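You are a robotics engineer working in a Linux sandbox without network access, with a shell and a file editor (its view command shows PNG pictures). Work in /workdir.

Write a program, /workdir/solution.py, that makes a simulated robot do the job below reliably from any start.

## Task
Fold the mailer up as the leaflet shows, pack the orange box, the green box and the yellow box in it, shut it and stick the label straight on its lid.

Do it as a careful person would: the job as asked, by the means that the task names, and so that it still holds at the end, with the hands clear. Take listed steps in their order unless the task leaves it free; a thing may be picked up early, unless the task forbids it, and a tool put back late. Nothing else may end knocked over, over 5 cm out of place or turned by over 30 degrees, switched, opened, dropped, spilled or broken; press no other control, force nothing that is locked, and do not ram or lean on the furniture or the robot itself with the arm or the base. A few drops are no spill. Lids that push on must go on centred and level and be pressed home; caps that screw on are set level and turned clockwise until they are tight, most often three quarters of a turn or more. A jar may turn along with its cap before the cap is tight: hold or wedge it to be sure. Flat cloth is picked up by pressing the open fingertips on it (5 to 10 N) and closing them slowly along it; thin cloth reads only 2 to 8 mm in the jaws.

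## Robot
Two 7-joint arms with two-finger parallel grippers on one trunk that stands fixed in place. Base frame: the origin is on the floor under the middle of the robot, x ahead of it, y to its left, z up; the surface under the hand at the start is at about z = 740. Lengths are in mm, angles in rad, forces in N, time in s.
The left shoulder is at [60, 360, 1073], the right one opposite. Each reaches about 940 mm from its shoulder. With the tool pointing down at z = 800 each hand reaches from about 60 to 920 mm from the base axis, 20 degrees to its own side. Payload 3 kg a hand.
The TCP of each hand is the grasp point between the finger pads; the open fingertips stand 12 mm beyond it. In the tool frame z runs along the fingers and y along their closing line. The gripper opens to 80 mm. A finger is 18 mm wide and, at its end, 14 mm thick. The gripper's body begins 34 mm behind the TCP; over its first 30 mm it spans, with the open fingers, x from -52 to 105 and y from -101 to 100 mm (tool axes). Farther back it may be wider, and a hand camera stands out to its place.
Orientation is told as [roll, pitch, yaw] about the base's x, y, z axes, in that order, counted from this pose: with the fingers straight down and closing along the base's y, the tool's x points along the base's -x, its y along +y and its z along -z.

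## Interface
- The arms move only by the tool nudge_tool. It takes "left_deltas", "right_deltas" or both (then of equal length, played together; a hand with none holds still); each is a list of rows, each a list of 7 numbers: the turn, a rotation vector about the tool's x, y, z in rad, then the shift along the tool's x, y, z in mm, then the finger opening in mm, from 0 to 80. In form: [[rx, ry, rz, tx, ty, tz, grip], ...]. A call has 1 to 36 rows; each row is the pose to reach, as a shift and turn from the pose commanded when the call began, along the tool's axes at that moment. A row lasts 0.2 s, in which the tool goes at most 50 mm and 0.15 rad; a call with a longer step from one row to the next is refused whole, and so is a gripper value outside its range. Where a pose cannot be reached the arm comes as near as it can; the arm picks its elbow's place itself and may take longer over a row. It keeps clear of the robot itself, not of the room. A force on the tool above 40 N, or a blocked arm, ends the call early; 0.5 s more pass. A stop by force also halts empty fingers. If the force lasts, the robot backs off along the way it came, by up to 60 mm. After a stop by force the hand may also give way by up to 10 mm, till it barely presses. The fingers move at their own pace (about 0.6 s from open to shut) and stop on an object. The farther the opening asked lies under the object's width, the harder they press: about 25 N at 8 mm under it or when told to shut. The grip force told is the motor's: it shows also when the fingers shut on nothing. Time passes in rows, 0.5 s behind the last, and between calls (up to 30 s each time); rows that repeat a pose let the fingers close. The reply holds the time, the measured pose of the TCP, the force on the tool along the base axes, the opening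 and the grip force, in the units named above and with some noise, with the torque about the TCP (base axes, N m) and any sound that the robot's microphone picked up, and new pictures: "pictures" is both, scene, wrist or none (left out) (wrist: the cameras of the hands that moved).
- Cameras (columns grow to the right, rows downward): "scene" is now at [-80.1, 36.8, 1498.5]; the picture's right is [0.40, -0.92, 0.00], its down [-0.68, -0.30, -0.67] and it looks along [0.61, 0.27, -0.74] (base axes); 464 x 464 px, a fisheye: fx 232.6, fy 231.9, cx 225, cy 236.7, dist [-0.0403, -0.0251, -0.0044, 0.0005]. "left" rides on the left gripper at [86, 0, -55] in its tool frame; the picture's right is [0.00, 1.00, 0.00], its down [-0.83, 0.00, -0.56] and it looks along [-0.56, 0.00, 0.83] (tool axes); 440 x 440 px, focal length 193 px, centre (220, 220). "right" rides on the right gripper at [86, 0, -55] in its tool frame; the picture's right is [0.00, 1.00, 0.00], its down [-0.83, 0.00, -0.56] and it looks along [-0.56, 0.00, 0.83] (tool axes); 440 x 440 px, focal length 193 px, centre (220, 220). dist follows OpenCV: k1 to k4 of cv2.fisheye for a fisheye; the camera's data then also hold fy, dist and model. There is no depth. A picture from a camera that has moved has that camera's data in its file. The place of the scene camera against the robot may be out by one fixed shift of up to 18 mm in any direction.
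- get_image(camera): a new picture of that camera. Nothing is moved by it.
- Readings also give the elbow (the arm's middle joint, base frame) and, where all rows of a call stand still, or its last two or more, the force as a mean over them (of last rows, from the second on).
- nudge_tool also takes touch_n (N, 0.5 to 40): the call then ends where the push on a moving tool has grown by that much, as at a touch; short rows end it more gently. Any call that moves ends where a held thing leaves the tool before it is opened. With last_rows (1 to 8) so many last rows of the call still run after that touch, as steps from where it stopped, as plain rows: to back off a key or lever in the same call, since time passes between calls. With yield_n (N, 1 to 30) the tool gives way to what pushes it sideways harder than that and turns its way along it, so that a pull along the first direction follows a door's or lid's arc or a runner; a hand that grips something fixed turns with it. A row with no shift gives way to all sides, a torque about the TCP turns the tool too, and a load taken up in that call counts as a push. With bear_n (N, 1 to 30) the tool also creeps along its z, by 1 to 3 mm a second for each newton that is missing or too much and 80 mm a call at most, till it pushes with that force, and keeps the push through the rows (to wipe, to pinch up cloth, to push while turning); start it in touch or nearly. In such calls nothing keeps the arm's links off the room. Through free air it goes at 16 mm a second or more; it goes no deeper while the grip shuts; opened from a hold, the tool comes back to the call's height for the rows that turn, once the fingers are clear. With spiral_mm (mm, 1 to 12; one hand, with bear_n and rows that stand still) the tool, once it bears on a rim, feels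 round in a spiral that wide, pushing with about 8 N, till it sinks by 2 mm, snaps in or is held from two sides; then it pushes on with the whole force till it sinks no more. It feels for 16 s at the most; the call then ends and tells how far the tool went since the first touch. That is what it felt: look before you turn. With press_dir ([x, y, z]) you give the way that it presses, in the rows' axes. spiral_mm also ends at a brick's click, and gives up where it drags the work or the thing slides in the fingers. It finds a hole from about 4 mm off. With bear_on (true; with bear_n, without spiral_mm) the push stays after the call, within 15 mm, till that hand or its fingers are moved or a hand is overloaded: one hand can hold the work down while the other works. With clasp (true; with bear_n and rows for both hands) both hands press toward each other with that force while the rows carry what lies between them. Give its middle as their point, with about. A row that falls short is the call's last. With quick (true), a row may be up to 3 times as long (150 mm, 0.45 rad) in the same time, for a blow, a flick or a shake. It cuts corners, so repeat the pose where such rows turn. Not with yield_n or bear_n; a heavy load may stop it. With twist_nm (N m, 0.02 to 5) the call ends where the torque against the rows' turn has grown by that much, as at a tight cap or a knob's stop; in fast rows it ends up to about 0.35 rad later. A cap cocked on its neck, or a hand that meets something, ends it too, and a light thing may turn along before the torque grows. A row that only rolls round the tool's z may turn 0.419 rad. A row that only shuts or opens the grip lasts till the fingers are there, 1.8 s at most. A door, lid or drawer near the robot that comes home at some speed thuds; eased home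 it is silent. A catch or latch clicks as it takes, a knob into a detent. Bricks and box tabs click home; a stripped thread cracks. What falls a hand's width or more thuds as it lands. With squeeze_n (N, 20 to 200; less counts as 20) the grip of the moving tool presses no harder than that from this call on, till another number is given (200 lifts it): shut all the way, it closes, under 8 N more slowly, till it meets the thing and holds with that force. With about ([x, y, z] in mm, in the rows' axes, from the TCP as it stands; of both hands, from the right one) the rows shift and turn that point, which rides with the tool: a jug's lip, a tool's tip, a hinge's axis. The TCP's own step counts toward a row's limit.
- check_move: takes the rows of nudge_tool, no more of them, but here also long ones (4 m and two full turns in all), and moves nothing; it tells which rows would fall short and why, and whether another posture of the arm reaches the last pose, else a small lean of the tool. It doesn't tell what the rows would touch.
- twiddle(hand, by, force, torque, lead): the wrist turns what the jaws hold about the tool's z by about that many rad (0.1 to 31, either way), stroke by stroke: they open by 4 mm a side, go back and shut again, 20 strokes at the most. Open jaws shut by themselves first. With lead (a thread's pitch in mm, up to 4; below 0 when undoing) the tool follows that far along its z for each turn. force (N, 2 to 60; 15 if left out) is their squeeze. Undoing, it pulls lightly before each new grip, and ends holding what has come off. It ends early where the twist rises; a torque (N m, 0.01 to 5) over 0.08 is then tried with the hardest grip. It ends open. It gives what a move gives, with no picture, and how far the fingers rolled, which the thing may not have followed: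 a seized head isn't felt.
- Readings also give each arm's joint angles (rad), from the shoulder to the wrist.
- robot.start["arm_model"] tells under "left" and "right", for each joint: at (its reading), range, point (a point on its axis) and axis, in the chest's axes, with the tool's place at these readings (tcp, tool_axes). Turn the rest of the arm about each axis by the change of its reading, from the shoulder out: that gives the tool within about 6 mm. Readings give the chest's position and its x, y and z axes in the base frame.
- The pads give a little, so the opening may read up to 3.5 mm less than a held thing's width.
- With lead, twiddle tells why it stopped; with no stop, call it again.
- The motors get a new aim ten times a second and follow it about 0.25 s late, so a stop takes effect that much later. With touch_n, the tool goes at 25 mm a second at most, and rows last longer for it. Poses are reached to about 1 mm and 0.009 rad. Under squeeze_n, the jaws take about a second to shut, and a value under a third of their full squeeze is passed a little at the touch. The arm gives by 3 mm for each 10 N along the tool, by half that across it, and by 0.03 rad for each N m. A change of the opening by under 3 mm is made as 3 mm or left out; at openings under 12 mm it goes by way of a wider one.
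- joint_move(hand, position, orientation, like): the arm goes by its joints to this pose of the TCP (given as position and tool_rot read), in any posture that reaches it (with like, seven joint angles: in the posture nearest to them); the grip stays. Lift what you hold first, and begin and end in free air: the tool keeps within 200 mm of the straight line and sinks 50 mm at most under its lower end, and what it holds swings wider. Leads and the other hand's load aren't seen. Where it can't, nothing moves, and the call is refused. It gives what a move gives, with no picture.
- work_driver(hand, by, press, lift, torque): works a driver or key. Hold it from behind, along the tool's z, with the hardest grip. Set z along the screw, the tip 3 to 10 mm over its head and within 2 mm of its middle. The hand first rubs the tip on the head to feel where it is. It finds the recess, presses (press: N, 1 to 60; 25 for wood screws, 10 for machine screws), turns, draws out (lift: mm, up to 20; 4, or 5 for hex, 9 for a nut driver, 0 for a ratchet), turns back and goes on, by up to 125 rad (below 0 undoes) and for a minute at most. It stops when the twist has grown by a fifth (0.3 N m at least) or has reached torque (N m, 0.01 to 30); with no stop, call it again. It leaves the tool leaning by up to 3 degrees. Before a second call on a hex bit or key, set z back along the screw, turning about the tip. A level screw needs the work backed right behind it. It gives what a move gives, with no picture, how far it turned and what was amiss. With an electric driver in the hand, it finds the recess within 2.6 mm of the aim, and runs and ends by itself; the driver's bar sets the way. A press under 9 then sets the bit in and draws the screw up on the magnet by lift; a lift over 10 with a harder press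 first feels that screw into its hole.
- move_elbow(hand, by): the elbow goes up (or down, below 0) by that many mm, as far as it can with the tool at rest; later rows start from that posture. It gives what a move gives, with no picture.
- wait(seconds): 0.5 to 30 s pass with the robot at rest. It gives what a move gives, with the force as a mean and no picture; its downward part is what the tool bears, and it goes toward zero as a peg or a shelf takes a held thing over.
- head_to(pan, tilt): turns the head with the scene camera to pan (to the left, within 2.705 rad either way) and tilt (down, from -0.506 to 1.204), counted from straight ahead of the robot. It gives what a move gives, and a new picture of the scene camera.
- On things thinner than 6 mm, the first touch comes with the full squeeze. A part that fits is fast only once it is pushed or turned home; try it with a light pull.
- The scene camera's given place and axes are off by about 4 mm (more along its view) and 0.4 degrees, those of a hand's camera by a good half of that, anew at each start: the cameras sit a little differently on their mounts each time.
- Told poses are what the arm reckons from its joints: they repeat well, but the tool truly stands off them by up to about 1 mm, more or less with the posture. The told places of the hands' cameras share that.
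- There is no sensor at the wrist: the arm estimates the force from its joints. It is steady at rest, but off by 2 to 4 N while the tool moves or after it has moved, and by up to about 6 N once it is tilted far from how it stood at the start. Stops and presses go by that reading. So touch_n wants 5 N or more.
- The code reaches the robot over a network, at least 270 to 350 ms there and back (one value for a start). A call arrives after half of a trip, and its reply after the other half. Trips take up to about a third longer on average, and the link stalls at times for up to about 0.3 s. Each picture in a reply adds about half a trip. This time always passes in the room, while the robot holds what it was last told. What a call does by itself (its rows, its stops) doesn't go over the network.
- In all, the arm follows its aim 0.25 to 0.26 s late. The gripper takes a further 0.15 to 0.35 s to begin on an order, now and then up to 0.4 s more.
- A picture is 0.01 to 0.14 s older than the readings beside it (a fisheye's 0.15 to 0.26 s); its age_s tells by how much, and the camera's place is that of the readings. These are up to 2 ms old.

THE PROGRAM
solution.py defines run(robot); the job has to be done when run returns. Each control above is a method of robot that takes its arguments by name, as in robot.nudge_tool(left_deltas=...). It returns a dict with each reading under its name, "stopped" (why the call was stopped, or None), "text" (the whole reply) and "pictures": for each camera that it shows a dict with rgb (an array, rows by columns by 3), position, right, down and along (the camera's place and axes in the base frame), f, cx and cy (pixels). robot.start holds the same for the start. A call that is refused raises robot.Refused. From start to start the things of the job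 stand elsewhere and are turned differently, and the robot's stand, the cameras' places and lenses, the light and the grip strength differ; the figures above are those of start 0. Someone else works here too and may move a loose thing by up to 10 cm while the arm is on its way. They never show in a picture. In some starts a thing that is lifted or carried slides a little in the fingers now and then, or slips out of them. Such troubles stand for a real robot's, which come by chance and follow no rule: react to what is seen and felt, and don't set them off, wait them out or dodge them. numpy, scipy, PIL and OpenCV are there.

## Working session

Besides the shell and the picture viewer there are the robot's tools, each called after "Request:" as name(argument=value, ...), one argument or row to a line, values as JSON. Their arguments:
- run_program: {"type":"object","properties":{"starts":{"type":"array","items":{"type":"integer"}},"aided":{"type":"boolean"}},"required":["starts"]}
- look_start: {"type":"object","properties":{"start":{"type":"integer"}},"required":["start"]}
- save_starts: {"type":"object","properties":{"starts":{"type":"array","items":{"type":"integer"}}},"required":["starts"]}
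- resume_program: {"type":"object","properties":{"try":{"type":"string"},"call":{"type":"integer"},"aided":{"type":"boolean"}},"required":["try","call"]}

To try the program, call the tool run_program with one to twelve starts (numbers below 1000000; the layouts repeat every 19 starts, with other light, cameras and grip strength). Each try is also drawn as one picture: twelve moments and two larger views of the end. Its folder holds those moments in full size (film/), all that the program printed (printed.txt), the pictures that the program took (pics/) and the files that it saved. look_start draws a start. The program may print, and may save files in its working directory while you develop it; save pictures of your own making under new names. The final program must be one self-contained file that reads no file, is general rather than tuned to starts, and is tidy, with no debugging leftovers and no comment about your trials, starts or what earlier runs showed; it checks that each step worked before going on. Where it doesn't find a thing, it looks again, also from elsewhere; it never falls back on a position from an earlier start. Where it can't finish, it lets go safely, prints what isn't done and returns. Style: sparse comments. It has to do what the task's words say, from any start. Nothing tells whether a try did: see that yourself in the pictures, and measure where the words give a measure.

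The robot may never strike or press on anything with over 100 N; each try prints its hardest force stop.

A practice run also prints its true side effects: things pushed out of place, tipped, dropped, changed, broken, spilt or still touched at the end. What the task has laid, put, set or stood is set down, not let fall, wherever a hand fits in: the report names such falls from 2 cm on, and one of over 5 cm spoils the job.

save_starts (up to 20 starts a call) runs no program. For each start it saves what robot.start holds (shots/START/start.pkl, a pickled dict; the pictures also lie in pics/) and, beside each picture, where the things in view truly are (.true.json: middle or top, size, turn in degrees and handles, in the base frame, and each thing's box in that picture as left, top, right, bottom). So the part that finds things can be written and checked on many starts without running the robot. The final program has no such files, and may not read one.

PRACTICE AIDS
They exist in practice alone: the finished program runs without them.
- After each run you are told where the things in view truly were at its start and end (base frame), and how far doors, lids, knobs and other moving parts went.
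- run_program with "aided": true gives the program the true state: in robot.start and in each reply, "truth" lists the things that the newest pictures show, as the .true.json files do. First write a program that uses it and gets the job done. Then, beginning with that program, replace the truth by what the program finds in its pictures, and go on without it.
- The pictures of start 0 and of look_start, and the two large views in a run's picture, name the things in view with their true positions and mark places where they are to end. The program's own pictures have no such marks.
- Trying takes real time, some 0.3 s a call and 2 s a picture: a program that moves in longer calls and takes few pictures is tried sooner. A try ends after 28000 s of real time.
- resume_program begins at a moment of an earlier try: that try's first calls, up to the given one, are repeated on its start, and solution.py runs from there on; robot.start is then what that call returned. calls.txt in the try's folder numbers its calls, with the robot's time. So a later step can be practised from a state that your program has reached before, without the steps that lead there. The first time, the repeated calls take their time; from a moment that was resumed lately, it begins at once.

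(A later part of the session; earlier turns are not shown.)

```bash
cd /workdir && sed -n 1,430p src/e_job.py
```

```text
# ---- The job ----

def flipped(room):
    return [(x0, x1, -y1, -y0, lowest) for x0, x1, y0, y1, lowest in room]


# What a step needs free round the mailer: rectangles (x0, x1, y0, y1) and how low it reaches in them.
FLAPS = [(-63, 63, -249, 249, 0)]
BLANK = FLAPS + [(-135, 250, -152, 152, 0), (250, 322, -85, 85, 0)]
EARS = FLAPS + [(-95, 85, -152, 152, 0), (-95, 110, -152, 152, 30)]
HOLDING = [(-14, 14, 240, 312, 30), (-102, 102, 170, 245, 30)]
LEANING = HOLDING + [(-14, 14, 275, 314, 14)]
CLASPING = [(187, 228, 150, 185, 0), (105, 310, 125, 238, 30)]
LIFTING = [(95, 300, -212, -100, 14), (172, 222, -295, -100, 3), (50, 310, -345, -90, 30), (170, 235, -390, -345, 30)]
SWEEPING = [(-145, 122, 110, 200, 6), (-145, 72, 200, 292, 6), (-225, 157, 152, 282, 30), (-205, 105, 282, 305, 30),
            (-145, 50, 305, 342, 30)]
ROLLING = [(-22, 22, 245, 280, 0), (-102, 102, 225, 298, 30), (-30, 15, 298, 380, 30)]
PINNING = [(-65, 65, 0, 102, 0), (-145, 65, 100, 225, 30), (-75, -10, 225, 298, 30)]
ROOM = {'front': BLANK,
        'wing': BLANK + CLASPING + flipped(CLASPING),
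        'back': BLANK + LEANING + LIFTING,
        'right ears': EARS + HOLDING + flipped(SWEEPING),
        'left ears': EARS + flipped(HOLDING) + SWEEPING,
        'left wall': FLAPS + flipped(LEANING) + ROLLING,
        'right wall': [(-63, 63, -249, 225, 0)] + flipped(ROLLING),
        'pack': [(-100, 160, -170, 105, 0)],
        'lid': PINNING + flipped(PINNING)}
SKIM = 1.0
# A holding hand tilted no more than this keeps its camera above the boxes.
STEEP = 11
PEELING = patch(-195, -35, -112, 20, -70)
# Each box: its place in the mailer, the hand's sideways tilt there, and the grip's distance from its middle and slant.
SLOTS = {'orange': ((-17, -41, 39.5), 16, 25, 10), 'green': ((-14, 43, 37), -16, 18, 10), 'yellow': ((-12, 1, 43.5), 0, 16, 22)}


def clearance(room, pose, obstacles, offsets=np.zeros((1, 3))):
    """The least gap between rectangles round a pose and the obstacles as high as they, for each shift of the pose."""
    points = local(obstacles - offsets[:, None], dict(pose, z=TABLE))
    least = np.full(len(offsets), 1000.0)
    for x0, x1, y0, y1, lowest in room:
        dx = np.maximum(x0 - points[..., 0], points[..., 0] - x1)
        dy = np.maximum(y0 - points[..., 1], points[..., 1] - y1)
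        gaps = np.where((dx > 0) & (dy > 0), np.hypot(dx, dy), np.maximum(dx, dy))
        least = np.minimum(least, np.where(points[..., 2] > lowest - 3, gaps, 1000).min(1))
    return least


def distance(a, b):
    """How far two poses lie apart, a degree counting as 2 mm; half turns do not count."""
    return np.hypot(a['x'] - b['x'], a['y'] - b['y']) + 2 * abs((a['yaw'] - b['yaw'] + 90) % 180 - 90)


def slide(start, goal):
    """Poses at small steps from one to another."""
    count = int(max(np.hypot(goal['x'] - start['x'], goal['y'] - start['y']) / 8, abs(goal['yaw'] - start['yaw']) / 2)) + 1
    return [{key: start[key] + (goal[key] - start[key]) * (i + 1) / count for key in goal} for i in range(count)]


def at_rim(side, x, crease, length, angle, bite):
    """The fingertip at the rim of a flap that has risen by an angle about a crease at that y."""
    axes = hand(90 * side, 90 * side, np.interp(angle, [8, 50], [0, 20]))
    radius = length - bite
    y, z = crease + radius * cos(angle) + 1.5 * sin(angle), 1.5 + radius * sin(angle) - 1.5 * cos(angle)
    return at(axes, (x, side * y, z), 0, (-9, 0, 12))


def on_wall(side, x, outer, fold, radius):
    """A point on the outside of an inner wall, for an angle of the outer wall and of the fold between them."""
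    inner = outer + fold
    y = 98.5 + 73 * cos(outer) + 6.8 * cos(outer + fold / 4) + radius * cos(inner) + 1.5 * sin(inner)
    z = 1.5 + 73 * sin(outer) + 6.8 * sin(outer + fold / 4) + radius * sin(inner) - 1.5 * cos(inner)
    return np.array([x, side * y, z])


def behind_lid(angle, out=0):
    """The right fingertips on the lid's outside, just beyond the back wall, which has risen by an angle."""
    # Columns: the angle, then the hand's lean, tilt and roll, which keep it off the wing, and the height on the lid.
    stations = np.array([(18, -80, 60, 0, 118), (30, -70, 66, 10, 110), (45, -62, 72, 20, 102), (60, -60, 72, 20, 100),
                         (105, -60, 72, 20, 95), (125, -58, 62, 10, 88), (150, -58, 55, 0, 85)])
    _, lean, tilt, roll, radius = (np.interp(angle, stations[:, 0], column) for column in stations.T)
    axes, normal = hand(lean + 180 + roll, lean, tilt), np.array([sin(angle), 0, -cos(angle)])
    point = np.array([61.5 + radius * cos(angle), -77 - out, 1.5 + radius * sin(angle)]) + 1.5 * normal
    return against(axes, point, 0, normal, 3)


def at_box(name, up, grip):
    """The jaws across one end of a box, in its frame."""
    _, _, back, slant = SLOTS[name]
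    return at(hand(180, 180, slant), (-back, 0, 7 + up), grip)


def hanging(view, name, point, axes):
    """Whether a box has swung down between the pads of a tool at this pose."""
    held, slanted, _ = at_box(name, 0, 0)
    pad = np.array([0, 0, 7])
    body = (box_body(name, dict(x=0, y=0, z=0, yaw=0)) - held) @ slanted - pad
    level, swung = (view.cover([(body @ turn((0, 1, 0), angle).T + pad) @ axes.T + point]) for angle in (0, 60))
    beyond = swung * (1 - cv2.dilate(level, np.ones((13, 13)))) * view.clear
    return (beyond * vivid(view, name)).sum() > 0.15 * beyond.sum()


def knee(lid):
    """The crease of the tuck flap for an angle of the lid."""
    return np.array([62.2 - 119.5 * sin(lid), 0, 74.5 + 119.5 * cos(lid)])


def nip(point, grip=0, tilt=45, lift=0):
    """One corner of the pads at a point, the hand reaching along x; lift shifts it toward the upper jaw."""
    across = np.array([cos(tilt), 0, sin(tilt)])
    return at(turn(across, 40) @ hand(90, 180, tilt), point + lift * across, grip, (-9, 0, 12))


class Job:
    def __init__(self, robot):
        self.robot, self.arms = robot, Arms(robot)
        self.cameras = {name: Camera(name, picture) for name, picture in robot.start['pictures'].items()}
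        self.mailer = dict(dict.fromkeys(list(PANELS)[1:], 0.0), x=500.0, y=0.0, z=TABLE, yaw=0.0)
        self.table = self.board = self.label = None
        self.views = []
        self.boxes = {}

    # -- Moving --

    def both(self, paths, frame=None, **options):
        paths = {side: [placed(waypoint, frame or self.mailer) for waypoint in path] for side, path in paths.items()}
        return self.arms.move(paths, **options)

    def go(self, side, *path, **options):
        return self.both({side: path}, **options)

    def fly(self, paths, **options):
        """A move that ends in free air."""
        reply = self.both(paths, **options)
        self.arms.settle(paths)
        return reply

    def here(self, side, frame=None):
        point, axes, grip = self.arms.aim[side]
        frame = frame or self.mailer
        return local(point, frame), turn(UP, -frame['yaw']) @ axes, grip

    def lifted(self, side, height, frame=None):
        waypoint = self.here(side, frame)
        return shifted(waypoint, max(0, height - waypoint[0][2]) * UP)

    def aside(self, side):
        return [tcp(hand(90 * side, 90 * side, 12), (20, 370 * side, 280), 80)]

    def press(self, side, axes, point, grip, depth, start):
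        """Comes down on a point from a waypoint above it and pushes with about 2.5 N for each mm of depth."""
        self.fly({side: [start, against(axes, point + 25 * UP, grip), against(axes, point + 4 * UP, grip)]})
        self.go(side, against(axes, point - 0.7 * depth * UP, grip), step=1.6)
        more = np.clip((26 - self.arms.reply[HANDS[side] + '_ft_force'][2]) / 3, 0, 0.3 * depth)
        self.go(side, against(axes, point - (0.7 * depth + more) * UP, grip), step=1.6)

    def hold_flap(self, side, tilt=21):
        axes = hand(90 * side, 90 * side, tilt)
        self.press(side, axes, np.array([0, 190 * side, 3]), 80, 10, tcp(axes, (0, 230 * side, 150), 80))

    def hold_wall(self):
        axes = hand(180, 90, 40)
        self.press(1, axes, np.array([-10, 110.5, 67]), 0, 10, against(axes, (-10, 180, 150)))

    def pin(self, side):
        """Holds the mailer down with a hand that lies low, out of the lid's way."""
        axes = hand(-90 * side, 90 * side, 75)
        self.press(side, axes, np.array([-43, 95.5 * side, 76.5]), 0, 9, against(axes, (-43, 170 * side, 150)))

    def let_go(self, side):
        """Takes a holding hand up and outward."""
        waypoint = self.here(side)
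        self.fly({side: [shifted(waypoint, (0, 3 * side, 70)), shifted(waypoint, (0, 80 * side, 130))]})

    def skim(self, waypoints):
        """Lowers fingertips till they all but touch the table."""
        self.fly({side: [shifted(waypoint, 12 * UP), shifted(waypoint, 4 * UP)] for side, waypoint in waypoints.items()})
        self.both({side: [waypoint] for side, waypoint in waypoints.items()}, step=1)
        if any(self.arms.pose(side)[0][2] - self.arms.aim[side][0][2] > 1.7 for side in waypoints):
            raise Trouble('a finger came down on something')

    def withdraw(self):
        """Lets go of whatever the hands touch and draws them out along their fingers, the holding hand last."""
        for side in (self.arms.busy, -self.arms.busy):
            self.arms.settle()
            point, axes, grip = self.here(side)
            if self.arms.width(side) > grip + 1.5:
                grip = min(80, self.arms.width(side) + 14)
            out = point - 90 * axes[:, 2] + 8 * UP
            if point[2] < 255:
                try:
                    self.go(side, *[(point, axes, grip)] * 3, (out, axes, grip), step=10)
                except Trouble:
                    continue

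    # -- Looking --

    def seen(self, reply):
        return [View(self.cameras[name], picture, reply.get(name + '_width')) for name, picture in reply['pictures'].items()]

    def peek(self, paths, pictures='wrist', **options):
        return self.seen(self.fly({side: [*path, path[-1]] for side, path in paths.items()}, pictures=pictures, **options))

    def overview(self, camera=90, tilt=12, x=20, y=204, z=264):
        frame = dict(self.mailer, yaw=0.0)
        paths = {side: [self.lifted(side, 200, frame), tcp(hand(camera * side, 90 * side, tilt), (x, y * side, z), 80)]
                 for side in HANDS}
        self.views = self.peek(paths, 'both', frame=frame)
        for side in HANDS:
            if abs(self.arms.joints(side)[2]) > 0.8:
                self.fly({side: self.aside(side)})
                self.arms.unwind(side)
        return self.views

    def look(self, expected=()):
        """Finds the mailer again, and the angles of the creases that were to move."""
        guess, moved = {**self.mailer, **dict(expected)}, list(expected)
        for viewpoint in ({}, dict(x=-50, y=250, z=330), dict(x=70, y=250, z=330)):
            views = self.overview(**viewpoint)
            found = find_mailer(views, guess, moved) or find_mailer(views, guess, moved, (250, 350))
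            if found:
                self.mailer = found
                return
            moved = list(PANELS)[1:]
        raise Trouble('the mailer cannot be made out')

    def survey(self):
        """Finds everything; the flat blank, seen from three sides, also shows how the cameras sit."""
        self.robot.head_to(pan=0.0, tilt=0.9)
        self.look()
        views = self.views + self.overview(180, 0, 30, 180, 230) + self.overview(-125, 0, 60, 200, 240)
        self.mailer = fit(views, 'warm', mailer_bodies, self.mailer, dict(x=20, y=20, yaw=5), (6, 4, 3, 2, 2, 1.5), True)
        for viewpoint in (dict(x=-40, y=330, z=330), dict(x=120, y=330, z=330), None):
            self.table = self.table or find_table(views, self.mailer)
            if self.table:
                self.board = self.board or find_board(views, self.table)
                self.label = self.label or find_feeder(views, self.table)
            if self.board and self.label:
                self.boxes = {name: None for name in BOXES}
                return
            if viewpoint:
                views = views + self.overview(180, 0, **viewpoint)
        raise Trouble('the table edge, the board or the label cannot be found')

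    # -- Room to work --

    def obstacles(self):
        things = [place(ring(65, 140, 8), self.board), place(ring(60, 59, 0) + (26, 0, 0), self.label),
                  place(ring(57, 38), self.label)]
        if self.boxes:
            things.append(place(ring(42, 108, 24), self.board))
        things += [place(ring(55, 55, 16), box) for box in self.boxes.values() if box and box['z'] < TABLE + 4]
        return np.vstack(things)

    def gaps(self, room, pose, offsets=np.zeros((1, 3))):
        """How much room a step has at a pose; lying awkwardly for the arms or near the edge counts as a lack of it."""
        obstacles = np.vstack([self.obstacles(), place(PEELING, self.label)]) if room == 'lid' else self.obstacles()
        centres = offsets + (pose['x'], pose['y'], 0)
        gaps = np.minimum(clearance(ROOM[room], pose, obstacles, offsets), local(centres, self.table)[:, 0] - 60)
        if room == 'lid':
            gaps = np.minimum(gaps, (170 - abs(centres[:, 1])) / 4)
        return gaps if room == 'front' else np.minimum(gaps, (95 - abs(centres[:, 0] - 480)) / 4)

    def route(self, goal):
        """The poses on the freest of three ways to a goal, and the least gap along it."""
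        start, obstacles = self.mailer, self.obstacles()
        panels = [local(surface([body]), start) for body in mailer_bodies(start)]
        parts = [points[points[:, 2] < 95].T for points in panels if points[:, 2].min() < 95]
        outline = [(x.min(), x.max(), y.min(), y.max(), z.min() - 3) for x, y, z in parts]
        best = None, -np.inf
        for via in (goal, dict(goal, y=start['y']), dict(goal, x=start['x'])):
            poses = slide(start, via) + slide(via, goal)
            gap = min(clearance(outline, pose, obstacles)[0] for pose in poses[1::2])
            if min(gap, 10) > best[1] + 1:
                best = poses, min(gap, 10)
        return best

    def best_place(self, rooms, depths):
        """A pose square to the table that is free for the first of the rooms, and for as many more as can be."""
        offsets = block(depths, np.arange(-240, 251, 5), [0]) @ turn(UP, self.table['yaw']).T
        gaps = np.array([self.gaps(room, self.table, offsets) for room in rooms])
        centres = offsets + (self.table['x'], self.table['y'], 0)
        worth = 20 * np.minimum(gaps[0], 14) + 10 * np.cumprod(gaps >= 10, 0).sum(0) + 0.2 * np.minimum(gaps[0], 30)
        worth -= 0.02 * abs(centres[:, 1]) + 0.02 * abs(centres[:, 0] - 490)
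        worth -= 0.02 * abs(centres[:, 1] - self.mailer['y'])
        for _ in range(8):
            best = worth.argmax()
            goal = dict(self.table, x=centres[best, 0], y=centres[best, 1])
            if self.route(goal)[1] > -5:
                return goal, gaps[0, best]
            worth[np.linalg.norm(centres - centres[best], axis=1) < 50] = -np.inf
        raise Trouble('the mailer is hemmed in')

    def make_room(self, rooms):
        """Drags the mailer by its front wall if the next step would come too near the other things."""
        for _ in range(3):
            goal, gap = self.best_place(rooms, np.arange(75, 256, 10))
            if self.gaps(rooms[0], self.mailer)[0] > min(8, gap - 3) and abs(self.mailer['yaw'] - goal['yaw']) < 8:
                return
            self.drag(goal)
            self.look()

    def drag(self, goal):
        # Near the body the arm on the mailer's own side cannot bend enough.
        side = -1 if max(goal['y'], self.mailer['y']) > 150 else 1

        def jaws(z, grip, front=90):
            return tcp(hand(90 * side), (-61.5 - 58 * cos(front), 35 * side, z), grip)

        front, ahead = min(self.mailer['front'], 90), max(0, side * (self.mailer['y'] - goal['y']))
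        self.fly({side: [jaws(250, 36, front), jaws(100, 36, front)], -side: [shifted(*self.aside(-side), (0, -side * ahead, 0))]})
        self.go(side, jaws(60, 36, front), jaws(60, 36, (front + 90) / 2), *[jaws(60, 0)] * 4, step=10)
        self.arms.move({side: [placed(jaws(60, 0), pose) for pose in self.route(goal)[0]]})
        self.mailer.update(goal)
        # The card can cling to a pad; a stroke downward wipes it off.
        self.go(side, *[jaws(60, 14)] * 3)
        self.go(side, jaws(52, 14), jaws(52, 30), jaws(52, 30), jaws(75, 30), step=4)
        self.fly({side: [jaws(110, 30), jaws(250, 30)]}, step=25)

    # -- Folding --

    def square_up(self, rooms):
        """Cages the flat blank between two fingers and lays it square, its front wall over the table's edge."""
        goal = self.best_place(rooms, [100])[0]

        def post(side, gap, z):
            axes = hand(90 * side, -90, 20 if side > 0 else 0)
            return at(axes, (-side * (76.3 + gap), side * (152 + gap), z), 0, (-9, 0, 12))

        for height in (110, 50, 50, 50, 50):
            before = self.mailer
            views = self.peek({side: [post(side, 10, height)] for side in HANDS}, 'both')
            self.mailer = find_mailer([view for view in views if view.camera.name != 'scene'], before)
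            if not self.mailer:
                self.mailer = before
                raise Trouble('the blank has moved')
            if height < 100 and distance(before, self.mailer) < 3:
                break
        self.skim({side: post(side, 10, SKIM) for side in HANDS})
        posts = {side: post(side, 0.5, SKIM) for side in HANDS}
        self.both({side: [posts[side]] for side in HANDS}, step=2.5)
        poses = self.route(goal)[0]
        self.arms.move({side: [placed(posts[side], pose) for pose in poses + [goal] * 2] for side in HANDS})
        self.mailer.update(goal)
        self.fly({side: [post(side, 4, 1), post(side, 6, 10), post(side, 6, 100)] for side in HANDS})

    def raise_front(self):
        """Hooks the front wall from below at the table's edge and bends it well past upright."""
        # So near the body only the farther arm has room to bend.
        side = 1 if self.mailer['y'] < 30 else -1
        hook, y = hand(180, 180, 20), np.clip(-side * self.mailer['y'] - 90, -55, 60)

        def holder(z, x=33, out=0):
            return against(hand(180, 0, 40), (x, side * (y - 105 - out), z), 80)

        def finger(x, z):
            return at(hook, (x, side * y, z), 0, (-9, 0, 12))

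        def under(angle):
            radius = np.interp(angle, [25, 50, 70, 90], [70.5, 71, 71, 60])
            rim = finger(-61.5 - radius * cos(angle) - 1.5 * sin(angle), 1.5 + radius * sin(angle) - 1.5 * cos(angle))
            return shifted(rim, hook[:, 2] * np.interp(angle, [70, 90], [13, 0]))

        self.both({side: [tcp(hand(), (-60, side * y, 170)), finger(-145, 50)], -side: [holder(170, 33, 60), holder(80)]})
        self.fly({side: [finger(-145, -13)], -side: [holder(7)]})
        self.both({side: [finger(-131, -13)], -side: [holder(-3), holder(-6.5, 30)]}, step=1.6)
        self.go(side, *map(under, [*range(0, 140, 5), *range(140, 157, 2)]))
        self.arms.wait(8)
        self.fly({side: [*map(under, range(150, 69, -10)), finger(-105, 80), tcp(hand(), (-110, side * y, 150))]})
        self.fly({-side: [holder(120)]})

    def raise_wing(self):
        """Clasps the lid by its wings and lifts the right one by friction, which gives a finger room beneath it."""
        def rim(side, angle, bite, by=0):
            if side > 0:
                return shifted(against(hand(-115), (205, 150 - bite, 0), 0, heading(90)), by)
            return shifted(at_rim(side, 205, 87.5, 62.5, angle, bite), by)

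        self.both({side: [rim(side, 0, -30, 150 * UP)] for side in HANDS})
        self.skim({side: rim(side, 0, -8, SKIM * UP) for side in HANDS})
        self.both({side: [rim(side, 0, bite, SKIM * UP) for bite in (0, 4, 4)] for side in HANDS}, step=2)
        self.go(-1, *[rim(-1, angle, np.interp(angle, [30, 70], [4, 2])) for angle in range(3, 61, 3)])
        self.fly({-1: [rim(-1, angle, -4, -3 * UP) for angle in range(54, 15, -8)] + [rim(-1, 20, -15), rim(-1, 20, -15, 100 * UP)],
                  1: [rim(1, 0, bite, SKIM * UP) for bite in (2, 0, -2, -2, -2, -10)] + [rim(1, 0, -10, 130 * UP)]})

    def lift_back(self):
        """Lifts lid and back wall by the raised wing until they no longer lie flat."""
        def under(angle, y=-97, up=0):
            point = (75.5 + 121 * cos(angle) - 12 * sin(angle), y, 2.3 + 121 * sin(angle) + 12 * cos(angle) + up)
            return at(hand(90, -90, 50), point, 0, (9, 0, 12))

        def holder(z):
            return tcp(hand(), (-28, 20, z), 80)

        self.both({1: [holder(200)], -1: [under(0, -190, 150), under(0, -165, 80)]})
        self.fly({1: [holder(19)], -1: [under(0, -152, 2)]})
        self.both({1: [holder(7.5)], -1: [under(0, -134)]}, step=1.6)
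        # Close to its crease the wing carries the lid without folding.
        self.go(-1, under(0, -130, 10), under(0, -120, 26), under(0, -102, 2), under(2), under(6), step=5)
        self.go(-1, *map(under, range(8, 105, 4)))
        self.fly({-1: [under(angle, np.interp(angle, [32, 72, 104], [-122, -103, -97])) for angle in range(96, 31, -8)]})
        # The finger stays under the wing while the hold is changed, or the blank would tip onto its lid.
        self.fly({1: [holder(30), holder(150)]})
        self.hold_flap(1)
        self.fly({-1: [under(24, -122), under(24, -190)]})

    def raise_back(self):
        """Pushes the back wall well past upright with a finger behind the lid."""
        if self.mailer['back'] < 20:
            self.lift_back()
        else:
            self.go(-1, shifted(behind_lid(18, 130), 130 * UP))
            self.hold_flap(1)
        self.fly({-1: [behind_lid(18, 110)]})
        self.go(-1, *map(behind_lid, [18, *range(20, 125, 4), *range(127, 149, 3)]))
        self.arms.wait(20)
        self.fly({-1: [*map(behind_lid, range(140, 55, -8)), behind_lid(56, 140)]})
        self.let_go(1)

    def push_wing(self, side, axes, y, start, end, dwell=0):
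        """Pushes a wing of the standing lid along x."""
        away = (start, side * 230, 140)
        self.fly({side: [at(axes, (start, side * 230, 190)), at(axes, away), at(axes, (start, side * y, 137))]})
        self.go(side, *[at(axes, (end, side * y, 137))] * (1 + dwell), step=14)
        self.fly({side: [at(axes, (start, side * (y + 5), 137)), at(axes, away)]})

    def fold_ears(self, side):
        """Sweeps both ears inward one by one, then bends them together past square."""
        def jaws(x, y, grip, z=20, skew=0):
```

```bash
cd /workdir && sed -n 430,850p src/e_job.py
```

```text
        def jaws(x, y, grip, z=20, skew=0):
            return at(hand((-90 - skew) * side, (90 - skew) * side, 50), (x, side * y, z), grip, (9, 0, 12))

        self.hold_flap(-side, STEEP)
        if self.mailer['back'] > 76:
            # With the back wall leaning out a little, its ear swings clear of the side flap.
            self.push_wing(-1, hand(90, -90, 70), 118, 0, 78)
        self.fly({side: [jaws(20, 230, 80, 150), jaws(20, 220, 80, 90)]})
        self.go(side, jaws(30, 175, 80, 40), jaws(56, 162, 80), jaws(56, 134, 80), step=20)
        # The skew keeps the palm off the end of the front ear.
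        self.go(side, jaws(20, 134, 80), jaws(0, 132, 80), jaws(2, 122, 56, 20, 6), *[jaws(3, 105, 44, 20, 12)] * 2, step=8)
        self.go(side, jaws(3, 135, 44, 20, 12), jaws(0, 185, 44), jaws(-125, 185, 0), jaws(-125, 134, 0), step=20)
        self.go(side, jaws(-70, 136, 0), jaws(-50, 130, 0), jaws(-36, 116, 0), jaws(-32, 99, 0), step=8)
        # Met on their ends instead of their faces, the ears would jam like struts.
        self.go(side, jaws(-32, 160, 0), *[jaws(2, 160, 72)] * 2, jaws(2, 150, 72), step=20)
        self.go(side, jaws(2, 122, 72), jaws(2, 117, 60), jaws(3, 112, 50), jaws(3, 108, 44), step=8)
        self.go(side, jaws(3, 95, 48), jaws(3, 86, 57), jaws(3, 81, 65), jaws(3, 76, 76), step=3)
        for x in (-1, 7):
            self.go(side, jaws(x, 76, 76), step=2)
            self.arms.wait(5)
        self.fly({side: [jaws(0, 130, 50, 30), jaws(0, 200, 50, 80)]}, step=15)
        self.let_go(-side)

    def stand_walls(self):
        """Nudges the front and back wall upright."""
        axes = hand(-90, 90, 60)
        self.hold_flap(-1, STEEP)
        self.fly({1: [at(axes, (-110, 200, 150)), at(axes, (-110, 170, 70))]})
        self.go(1, *[at(axes, (x, y, 55)) for x, y in ((-110, 80), (-78, 80), (-75, 80), (-95, 80))], at(axes, (-95, 200, 90)), step=15)
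        self.push_wing(1, axes, 135, 95 + 135 * cos(self.mailer['back']) / sin(self.mailer['back']), 66)
        self.let_go(-1)

    def flatten_wing(self):
        """Pinches the right wing and bends it back out of the right wall's way."""
        def jaws(angle, grip=0, radius=45, z=146):
            return tcp(hand(90 - angle, -90 - angle, 75), (65, -87.5, z) + radius * heading(-90 - angle), grip)

        start = min(self.mailer['wing', -1], 20)
        self.hold_wall()
        self.fly({-1: [jaws(start, 56, 150, 190), jaws(start, 56, 100)]})
        self.go(-1, jaws(start, 56), *[jaws(start)] * 3, step=15)
        self.go(-1, *map(jaws, [*np.linspace(start, -24, 9), -24, -24, -24, -17, -10, -4]))
        self.fly({-1: [jaws(-4, 30)] * 3 + [jaws(-4, 30, 140)]}, step=20)
        self.let_go(1)

    def fold_wall(self, side):
        if side > 0:
            self.hold_flap(-1)
        else:
            self.hold_wall()
        x = -5 if side > 0 else -25
        outer, fold = self.mailer['outer', side], self.mailer['top', side] + self.mailer['inner', side]
        if outer + fold < 24:
            self.lift_flap(side)
        if outer < 10:
            self.crease_wall(side, x, np.clip(outer + fold, 26, 60))
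        self.roll_wall(side, x)
        self.latch_wall(side, x)
        self.let_go(-side)

    def lift_flap(self, side):
        """Lifts the end of a side flap by friction, then again from beneath, and bends its inner wall up."""
        def rim(angle, bite, by=0):
            return shifted(at_rim(side, 0, 176, 72, angle, bite), by)

        self.go(side, rim(0, -8, 130 * UP))
        self.skim({side: rim(0, -8, SKIM * UP)})
        self.go(side, *[rim(0, bite, SKIM * UP) for bite in (2, 6, 6)], step=1.3)
        self.go(side, *[rim(angle, np.interp(angle, [20, 60], [6, 3])) for angle in range(3, 55, 3)])
        self.go(side, *[rim(angle, -4) for angle in range(54, 5, -8)], rim(6, 4, SKIM * UP), step=5)
        self.go(side, *[rim(angle, np.interp(angle, [10, 60], [6, 14])) for angle in range(10, 87, 4)])
        self.fly({side: [*[rim(angle, 8) for angle in range(78, 27, -10)], rim(28, -12), rim(28, -12, 90 * UP)]})

    def crease_wall(self, side, x, slope):
        """Pinches the inner wall and raises the outer wall with it, which breaks the crease at the floor."""
        def jaws(outer, fold, grip=0, radius=48, tilt=None):
            axes = hand(180, 90 * side, 90 - outer - fold if tilt is None else tilt)
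            return at(axes, on_wall(side, x, outer, fold, radius), grip, (0, side * max(grip / 2, 1.5), 12))

        entry = jaws(0, slope - 12, 76, 77, 0)
        self.fly({side: [shifted(entry, 120 * UP), shifted(entry, 30 * UP)]})
        self.go(side, entry, jaws(2, max(slope - 12, 25), 70, 64, 0), jaws(7, 45, 56, 54, 5), jaws(12, 62, 40),
                *[jaws(12, 62, grip) for grip in (28, 16, 8, 0, 0)], step=6)
        if self.arms.width(side) < 1:
            raise Trouble('the inner wall is not in the jaws')
        self.go(side, *[jaws(outer, 58 + 0.35 * outer) for outer in range(15, 55, 3)])
        self.fly({side: [jaws(40, 62), jaws(26, 48), *[jaws(26, 48, 14)] * 3, jaws(26, 48, 14, 100)]}, step=8)

    def roll_wall(self, side, x):
        """Rolls the flap up over the ears until the jaws straddle it."""
        def behind(outer):
            # Columns: outer wall, fold, the contact's distance from the fold, the hand's tilt, its opening.
            stations = np.array([(14, 22, 66, 25, 0), (16, 40, 52, 25, 0), (20, 54, 52, 25, 0), (32, 68, 53, 28, 0),
                                 (58, 78, 53, 43, 78), (70, 85, 47, 39, 72), (76, 87, 45, 34, 42), (88, 90, 45, 22, 42)])
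            _, fold, radius, tilt, grip = (np.interp(outer, stations[:, 0], column) for column in stations.T)
            axes = hand(180, 90 * side, tilt)
            corners = fingertips(grip) @ axes.T
            foremost = np.average(corners, 0, np.exp(-side * corners[:, 1] / 1.5))
            return on_wall(side, x, outer, fold, radius) - foremost * (0, 1, 1), axes, grip

        def straddle(z, tilt, grip):
            return at(hand(180, 90 * side, tilt), (x, side * 101, z), grip, (0, side * grip / 2, 12))

        self.fly({side: [shifted(behind(14), 90 * UP), behind(14)]})
        self.go(side, *map(behind, range(16, 89, 2)), step=7)
        self.go(side, straddle(50, 10, 42), straddle(35, 0, 42), step=4)
        self.go(side, *[straddle(35, 0, grip) for grip in (36, 30, 24, 20)], step=3)

    def latch_wall(self, side, x):
        """Squeezes the double wall, then presses its top down and inward until the tabs click into the floor."""
        def palm(z, tilt=0, grip=0):
            return at(hand(180, -90 * side, tilt), (x, side * 95, z - 20), grip, (0, 0, -14))

        self.arms.clicked = False
        # The closing jaws shift the mailer a little, so the holding hand eases off.
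        point, axes = self.arms.pose(-side)
        self.arms.move({-side: [(point - 3 * UP, axes, 80) if side > 0 else (point, axes, 0)]})
        self.go(side, *[palm(82)] * 4, step=2)
        if not 6 < self.arms.width(side) < 30:
            raise Trouble('the wall is not in the jaws')
        for _ in range(4):
            if self.arms.width(side) < 12:
                break
            self.go(side, *[palm(82, 6)] * 3, *[palm(82, -4)] * 3, palm(82), swing=0.045)
        # Tilted, the loose jaws keep the inner wall flat without braking it.
        self.go(side, *[palm(82, 0, 14)] * 4, *[palm(82, 16, 14)] * 2, swing=0.05)
        self.go(side, *[palm(65, 16, 14)] * 2, step=1.6)
        if side > 0:
            # While the back wall leans in, the corner of its ear keeps the wall's top up.
            self.let_go(-1)
            self.fly({-1: [behind_lid(68, 130), behind_lid(68)]})
            self.go(-1, behind_lid(80), behind_lid(91), step=5)
        for tilt in (18, 18, 20, 16, 22, 19, 15, 18):
            if not self.arms.clicked:
                self.go(side, *[palm(73, tilt, 14)] * 3, *[palm(64.5, tilt, 14)] * 2, step=1.6)
        self.fly({side: [palm(76, 10, 30), palm(76, 10, 30), palm(82, 0, 30), palm(140, 0, 30)]}, step=10, swing=0.06)
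        if side > 0:
            self.fly({-1: [behind_lid(91, 130)]})
        if not self.arms.clicked:
            raise Trouble('the tabs did not click')

    # -- Packing --

    def choose_grip(self, name):
        """The box's frame turned so that the hand comes from the end with most room, and the opening to use."""
        box, (_, _, back, _), width = self.boxes[name], SLOTS[name], BOXES[name][1]
        others = [place(ring(*np.divide(BOXES[other], 2), 16, 4), pose) for other, pose in self.boxes.items() if pose and other != name]
        obstacles = np.vstack([*others, surface(mailer_bodies(self.mailer)), place(ring(80, 60), self.label)])
        choices = []
        for yaw in ((box['yaw'] + 40) % 180 - 40 + flip for flip in (0, -180, 180)):
            for spare in (16, 8):
                half = (width + spare) / 2
                room = [(-back - 14, -back + 10, -half - 17, half + 17, 5), (-back - 60, -back + 35, -104, 104, 45),
                        (-back - 135, -back, -18, 18, 30)]
                gap = clearance(room, dict(box, yaw=yaw), obstacles)[0]
                if -110 < yaw < 155:
                    choices.append((min(gap, 4) + spare / 10 - abs(yaw - 50) / 200, dict(box, yaw=yaw), 2 * half))
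        worth, frame, opening = max(choices, key=lambda choice: choice[0])
        if worth < -3:
            raise Trouble(f'there is no room to take the {name} box')
        return frame, opening

    def box_view(self, waypoint, frame):
        view, = self.peek({-1: [waypoint]}, frame=frame, step=30)
        view.clear *= 1 - cv2.dilate(view.cover(mailer_bodies(self.mailer)), np.ones((7, 7)))
        return view

    def find_boxes(self, name):
        """Looks for the boxes that are left, on the board and then round the mailer, until the named one is seen."""
        board = dict(self.board, yaw=(self.board['yaw'] + 40) % 180 - 40)
        spots = [(board, 0, 0), (board, 0, 90), (board, 0, -90), (board, -70, 0)]
        for frame, x, y in spots + [(self.mailer, x, y) for x, y in ((0, -230), (120, -260), (-70, -200))]:
            view = self.box_view(tcp(hand(), (x - 10, y, 220), 80), frame)
            below = dict(frame, **dict(zip('xy', place((x, y, 0), frame))))
            self.boxes = {other: find_box(view, other, below, self.board, (170, 245)) for other in self.boxes}
            if self.boxes[name]:
                return
        raise Trouble(f'the {name} box cannot be found')

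    def pick(self, name):
        """Takes a box, looking at it until it has stayed put; returns the frame that it was taken in."""
        self.go(1, *self.aside(1))
        self.find_boxes(name)
        for height in (80, 40, 40, 40, 40, 40):
            frame, opening = self.choose_grip(name)
            self.boxes[name] = find_box(self.box_view(at_box(name, height, opening), frame), name, frame, self.board)
            if not self.boxes[name]:
                raise Trouble(f'the {name} box is not where it was')
            if height < 80 and distance(frame, self.boxes[name]) < 6:
                break
        frame, opening = self.choose_grip(name)
        self.go(-1, at_box(name, 20, opening), at_box(name, 0, opening), *[at_box(name, 0, 0)] * 4, frame=frame, step=5)
        if abs(self.arms.width(-1) - BOXES[name][1] + 2) > 5:
            raise Trouble(f'the {name} box is not in the jaws')
        self.boxes[name] = None
        return frame

    def put_back(self, name, frame):
        """Sets a box down along an arc about its free end, which lays it flat if it hangs."""
        reach = BOXES[name][0] / 2 + SLOTS[name][2]
        arc = [shifted(at_box(name, 2 + reach * sin(angle), 0), (reach * (1 - cos(angle)), 0, 0)) for angle in range(80, -1, -5)]
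        self.go(-1, self.lifted(-1, 165))
        self.go(-1, shifted(arc[0], 90 * UP), *arc, frame=frame, step=30)

    def pack(self, name):
        (x, y, z), tilt, _, _ = SLOTS[name]
        axes, opening = hand(180, 90, tilt), BOXES[name][1] + 7

        def way(grip):
            return [tcp(hand(), (-25, -170, 138), grip), tcp(axes, (x, 0.7 * y, 135), grip), tcp(axes, (x, 0.8 * y, z + 25), grip)]

        frame = self.pick(name)
        try:
            self.go(-1, at_box(name, 100, 0), frame=frame, step=25, carrying=True)
            view, = self.peek({-1: way(0)[:1]}, step=30, carrying=True)
            if hanging(view, name, *self.arms.pose(-1)):
                raise Trouble(f'the {name} box has swung down in the jaws')
            self.go(-1, *way(0)[1:], step=30, carrying=True)
            self.go(-1, tcp(axes, (x, y, z)), step=4, carrying=True)
        except Trouble:
            if self.arms.width(-1) > 20:
                self.put_back(name, frame)
            raise
        self.fly({-1: [tcp(axes, (x, y, z), opening)] * 4 + way(opening)[::-1]}, step=30)

    # -- Shutting --

    def fold_tuck(self):
        """Pinches the tuck flap from the side and rolls it forward."""
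        def jaws(angle, y=-72, grip=0):
            point = knee(0) + 52 * np.array([-sin(angle), 0, cos(angle)]) + (0, y, 0)
            return tcp(turn((0, 1, 0), -angle) @ hand(90, -90, 90), point, grip)

        self.pin(1)
        self.fly({-1: [jaws(0, -230, 70), jaws(0, -130, 70)]})
        self.go(-1, jaws(0, -72, 70), *[jaws(0)] * 4, step=20)
        self.go(-1, *map(jaws, [*range(5, 101, 5), 100, 100, 100, *range(95, 59, -5)]))
        self.fly({-1: [jaws(58, -72, 30)] * 3 + [jaws(58, -220, 30)]}, step=25)
        self.let_go(1)

    def fold_wing(self, side):
        """Brings a wing round with one finger and squeezes it against the lid."""
        def jaws(x, y, grip=60):
            return at(hand(-90 * side, 90 * side, 80), (x + grip / 2, side * y, 145), grip)

        def round_to(angle):
            radius = np.interp(angle, [0, 90, 150], [48, 46, 42])
            x = 66 - radius * sin(angle) + 1.5 * cos(angle) + np.interp(angle, [80, 100], [14, 0])
            return jaws(x, 87.5 + radius * cos(angle) + 1.5 * sin(angle), 60 if angle < 115 else 68 - x)

        self.pin(-side)
        self.fly({side: [jaws(106, 220), jaws(106, 135)]}, step=30)
        self.go(side, *map(round_to, range(0, 111, 10)))
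        self.go(side, *map(round_to, range(115, 156, 5)), step=4)
        self.arms.wait(4)
        self.fly({side: [*map(round_to, range(145, 114, -10)), jaws(24, 85), jaws(24, 130), jaws(24, 220)]}, step=15)
        self.let_go(-side)

    def shut_lid(self):
        """Straddles the crease of the tuck flap, carries the lid down with the flap bent in, and presses it home."""
        def jaws(x, z, grip):
            return at(hand(90), (x + grip / 2, 0, z), grip)

        def hug(lid, tuck, radius):
            angle = lid + tuck
            x, _, z = knee(lid) + [1.5 * cos(angle) - radius * sin(angle), 0, 1.5 * sin(angle) + radius * cos(angle)]
            rear = 62.2 + (1.5 - (z - 74.5) * sin(lid)) / cos(lid)
            return jaws(x, z, min(80, rear - x))

        def on_lid(lid, radius):
            return jaws(-17.8 - radius * sin(lid) + 1.5 * cos(lid), 74.5 + radius * cos(lid) + 1.5 * sin(lid), 80)

        self.go(1, tcp(hand(90), (20, 230, 300), 60))
        self.pin(-1)
        self.fly({1: [jaws(34, 290, 60), jaws(34, 255, 60)]})
        self.go(1, jaws(34, 230, 60), jaws(31, 213, 60), jaws(27, 195, 60), jaws(22, 180, 60), hug(0, 112, 48), step=5)
        self.go(1, *[hug(lid, 112, np.interp(lid, [20, 40, 61], [48, 44, 36])) for lid in range(3, 58, 3)])
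        self.go(1, *[hug(lid, np.interp(lid, [62, 70], [112, 106]), np.interp(lid, [58, 70], [37, 27])) for lid in range(58, 71, 2)])
        self.go(1, on_lid(68, 50), on_lid(66, 72), on_lid(67, 95), on_lid(80, 97), step=4)
        self.go(1, on_lid(88, 100), on_lid(92, 100), on_lid(92, 100), step=2)
        self.fly({1: [on_lid(70, 100), jaws(-100, 200, 80)]}, step=15)
        self.let_go(-1)

    # -- The label --

    def peel_label(self):
        self.go(-1, *self.aside(-1))
        for x, z in ((45, 110), (45, 70), (30, 90), (60, 90), (45, 70)):
            views = self.peek({1: [tcp(hand(), (x, 0, z), 80)]}, frame=self.label)
            before, found = self.label, find_label(views, self.label)
            self.label = found or find_feeder(views + self.overview(), self.table) or before
            if found and z < 100 and distance(before, found) < 3:
                break
        else:
            raise Trouble('the label cannot be made out')
        end, inward = np.array([-41.0, 0, 0]), np.array([sin(45), 0, -cos(45)])
        self.fly({1: [nip(end - 60 * inward + 80 * UP, 40), nip(end - 40 * inward, 40)]}, frame=self.label)
        self.go(1, nip(end, 40), *[nip(end + up * UP, grip) for grip, up in ((30, 0), (20, 0), (10, 1), (0, 3), (0, 4), (0, 4), (0, 4))],
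                frame=self.label, step=8)
        self.go(1, nip(end + (39, 0, 104)), frame=self.label, step=5, carrying=True)

    def stick_label(self):
        """Sets the hanging label's far edge on the lid, lays it down, and pins it while the jaws let go."""
        def corner(x, z, grip=0, tilt=45):
            return nip(np.array([x - 3, 0, z]), grip, tilt, grip / 2)

        def arc(angle):
            return corner(58.7 - 98 * cos(angle), 75 + 98 * sin(angle), 0, np.interp(angle, [10, 53], [52, 45]))

        presser = hand(-40, -40, 40)
        self.fly({1: [corner(0, 180)]}, step=12, carrying=True)
        self.go(1, corner(0, 170), corner(0, 154), step=3, carrying=True)
        self.go(1, *map(arc, range(51, 14, -3)))
        self.go(1, corner(-36.5, 92, 0, 52), step=2)
        self.go(-1, tcp(hand(-60, -60, 40), (60, -230, 200)))
        self.press(-1, presser, np.array([35, -10, 76.5]), 0, 2.5, against(presser, (100, -100, 150)))
        self.go(1, *[corner(-36.5, 92, grip, 52) for grip in (4, 8, 12, 12, 12)])
        self.go(1, corner(-45, 92, 12, 52), corner(-75, 86, 12, 52), step=2)
        self.fly({1: [corner(-85, 105, 12, 52), corner(-70, 180, 12, 45), *self.aside(1)]}, step=25)
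        self.fly({-1: [against(presser, (35, -10, 95)), at(hand(), (35, 0, 95))]}, step=20)
        # The lid's free end gives way by a few mm.
        for x, y, _ in block((42, 14, -14, -42), (-20, 20), [0]):
            self.go(-1, *[at(hand(), (x, y, z + 0.045 * x)) for z in (82, 77, 74.5, 72.5, 70.5, 70.5, 82)])

    def check_label(self):
        self.look()
        middle = dict(self.mailer, z=TABLE + 76.5)
        label = find_label([view for view in self.views if view.camera.name != 'scene'], middle)
        if not label or distance(label, middle) > 20:
            raise Trouble('the label is not seen straight on the lid')

    # -- The order of work --

    def attempt(self, step, rooms, angles=(), done=None):
        """Does a step and looks at what came of it, up to five times.

        angles gives, for each crease that moves, the angle it should come to rest at and by how much it may miss.
        """
        angles = dict(angles)
        for _ in range(5):
            trouble = None
            try:
                if rooms and self.mailer['lid'] < 30:
                    self.make_room(rooms)
                step()
            except Trouble as error:
                trouble = error
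                self.withdraw()
            self.look({crease: float(angle) for crease, (angle, _) in angles.items()})
            folded = all(abs(self.mailer[crease] - angle) <= slack for crease, (angle, slack) in angles.items())
            if done() if done else folded and not trouble:
                return
        raise trouble or Trouble('it does not look as it should')

    def squared(self):
        depth = local((self.mailer['x'], self.mailer['y'], 0), self.table)[0]
        return 88 < depth < 110 and abs(self.mailer['yaw'] - self.table['yaw']) < 3

    def shut(self):
        return self.mailer['lid'] > 81 and self.mailer['back'] > 85 and self.mailer['tuck'] > 65

    def steps(self):
        rooms = list(ROOM)

        def step(action, room, angles=(), done=None):
            return lambda: self.attempt(action, rooms[rooms.index(room):] if room else [], angles, done)

        def ears(wall, angle):
            return {(wall + ' ear', side): (angle, 90) for side in HANDS}

        def inward(side):
            return {('front ear', side): (85, 25), ('back ear', side): (85, 25), 'front': (80, 20), 'back': (64, 25)}

        def double(side):
            return {('outer', side): (90, 6), ('top', side): (80, 40), ('inner', side): (100, 40),
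                    ('front ear', side): (90, 25), ('back ear', side): (90, 25), 'front': (89, 8), 'back': (89, 8)}

        def pack(name):
            self.attempt(lambda: self.pack(name), rooms[rooms.index('pack'):], (), lambda: packed(self.views, name, self.mailer))
            del self.boxes[name]

        return [
            ('find the things', self.survey),
            ('lay the blank square', step(lambda: self.square_up(rooms), None, (), self.squared)),
            ('raise the front wall', step(self.raise_front, None, {'front': (86, 8), **ears('front', -26)})),
            ('raise a wing', step(self.raise_wing, 'wing', {('wing', -1): (30, 13), ('wing', 1): (0, 15)})),
            ('raise the back wall', step(self.raise_back, 'back', {'back': (82, 7), 'lid': (0, 20), ('wing', -1): (33, 30),
                                                                  **ears('back', -4)})),
            ('fold in the right ears', step(lambda: self.fold_ears(-1), 'right ears', inward(-1))),
            ('fold in the left ears', step(lambda: self.fold_ears(1), 'left ears', inward(1))),
            ('stand the walls upright', step(self.stand_walls, 'left ears', {'front': (90, 6), 'back': (88, 5), ('wing', 1): (0, 20)})),
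            ('fold and lock the left wall', step(lambda: self.fold_wall(1), 'left wall', double(1))),
            ('flatten the right wing', step(self.flatten_wing, 'right wall', {('wing', -1): (-4, 14)})),
            ('fold and lock the right wall', step(lambda: self.fold_wall(-1), 'right wall', double(-1))),
            *[(f'pack the {name} box', lambda name=name: pack(name)) for name in BOXES],
            ('fold the tuck flap', step(self.fold_tuck, 'lid', {'tuck': (51, 14), 'lid': (0, 15)})),
            ('fold the right wing', step(lambda: self.fold_wing(-1), 'lid', {('wing', -1): (90, 15), 'lid': (0, 15)})),
            ('fold the left wing', step(lambda: self.fold_wing(1), 'lid', {('wing', 1): (90, 15), 'lid': (0, 15)})),
            ('shut the lid', step(self.shut_lid, 'lid', {'lid': (90, 0), 'back': (90, 0), 'tuck': (89, 0)}, self.shut)),
            ('peel the label', self.peel_label),
            ('stick the label on', self.stick_label),
            ('check the label', self.check_label)]


def run(robot):
    job = Job(robot)
    steps = job.steps()
    for i, (_, step) in enumerate(steps):
        try:
            step()
        except Trouble as trouble:
            job.withdraw()
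            print(f'Stopped: {trouble}. Not done: ' + ', '.join(name for name, _ in steps[i:]) + '.')
            return
    print('The mailer is folded, packed, shut and labelled.')
```

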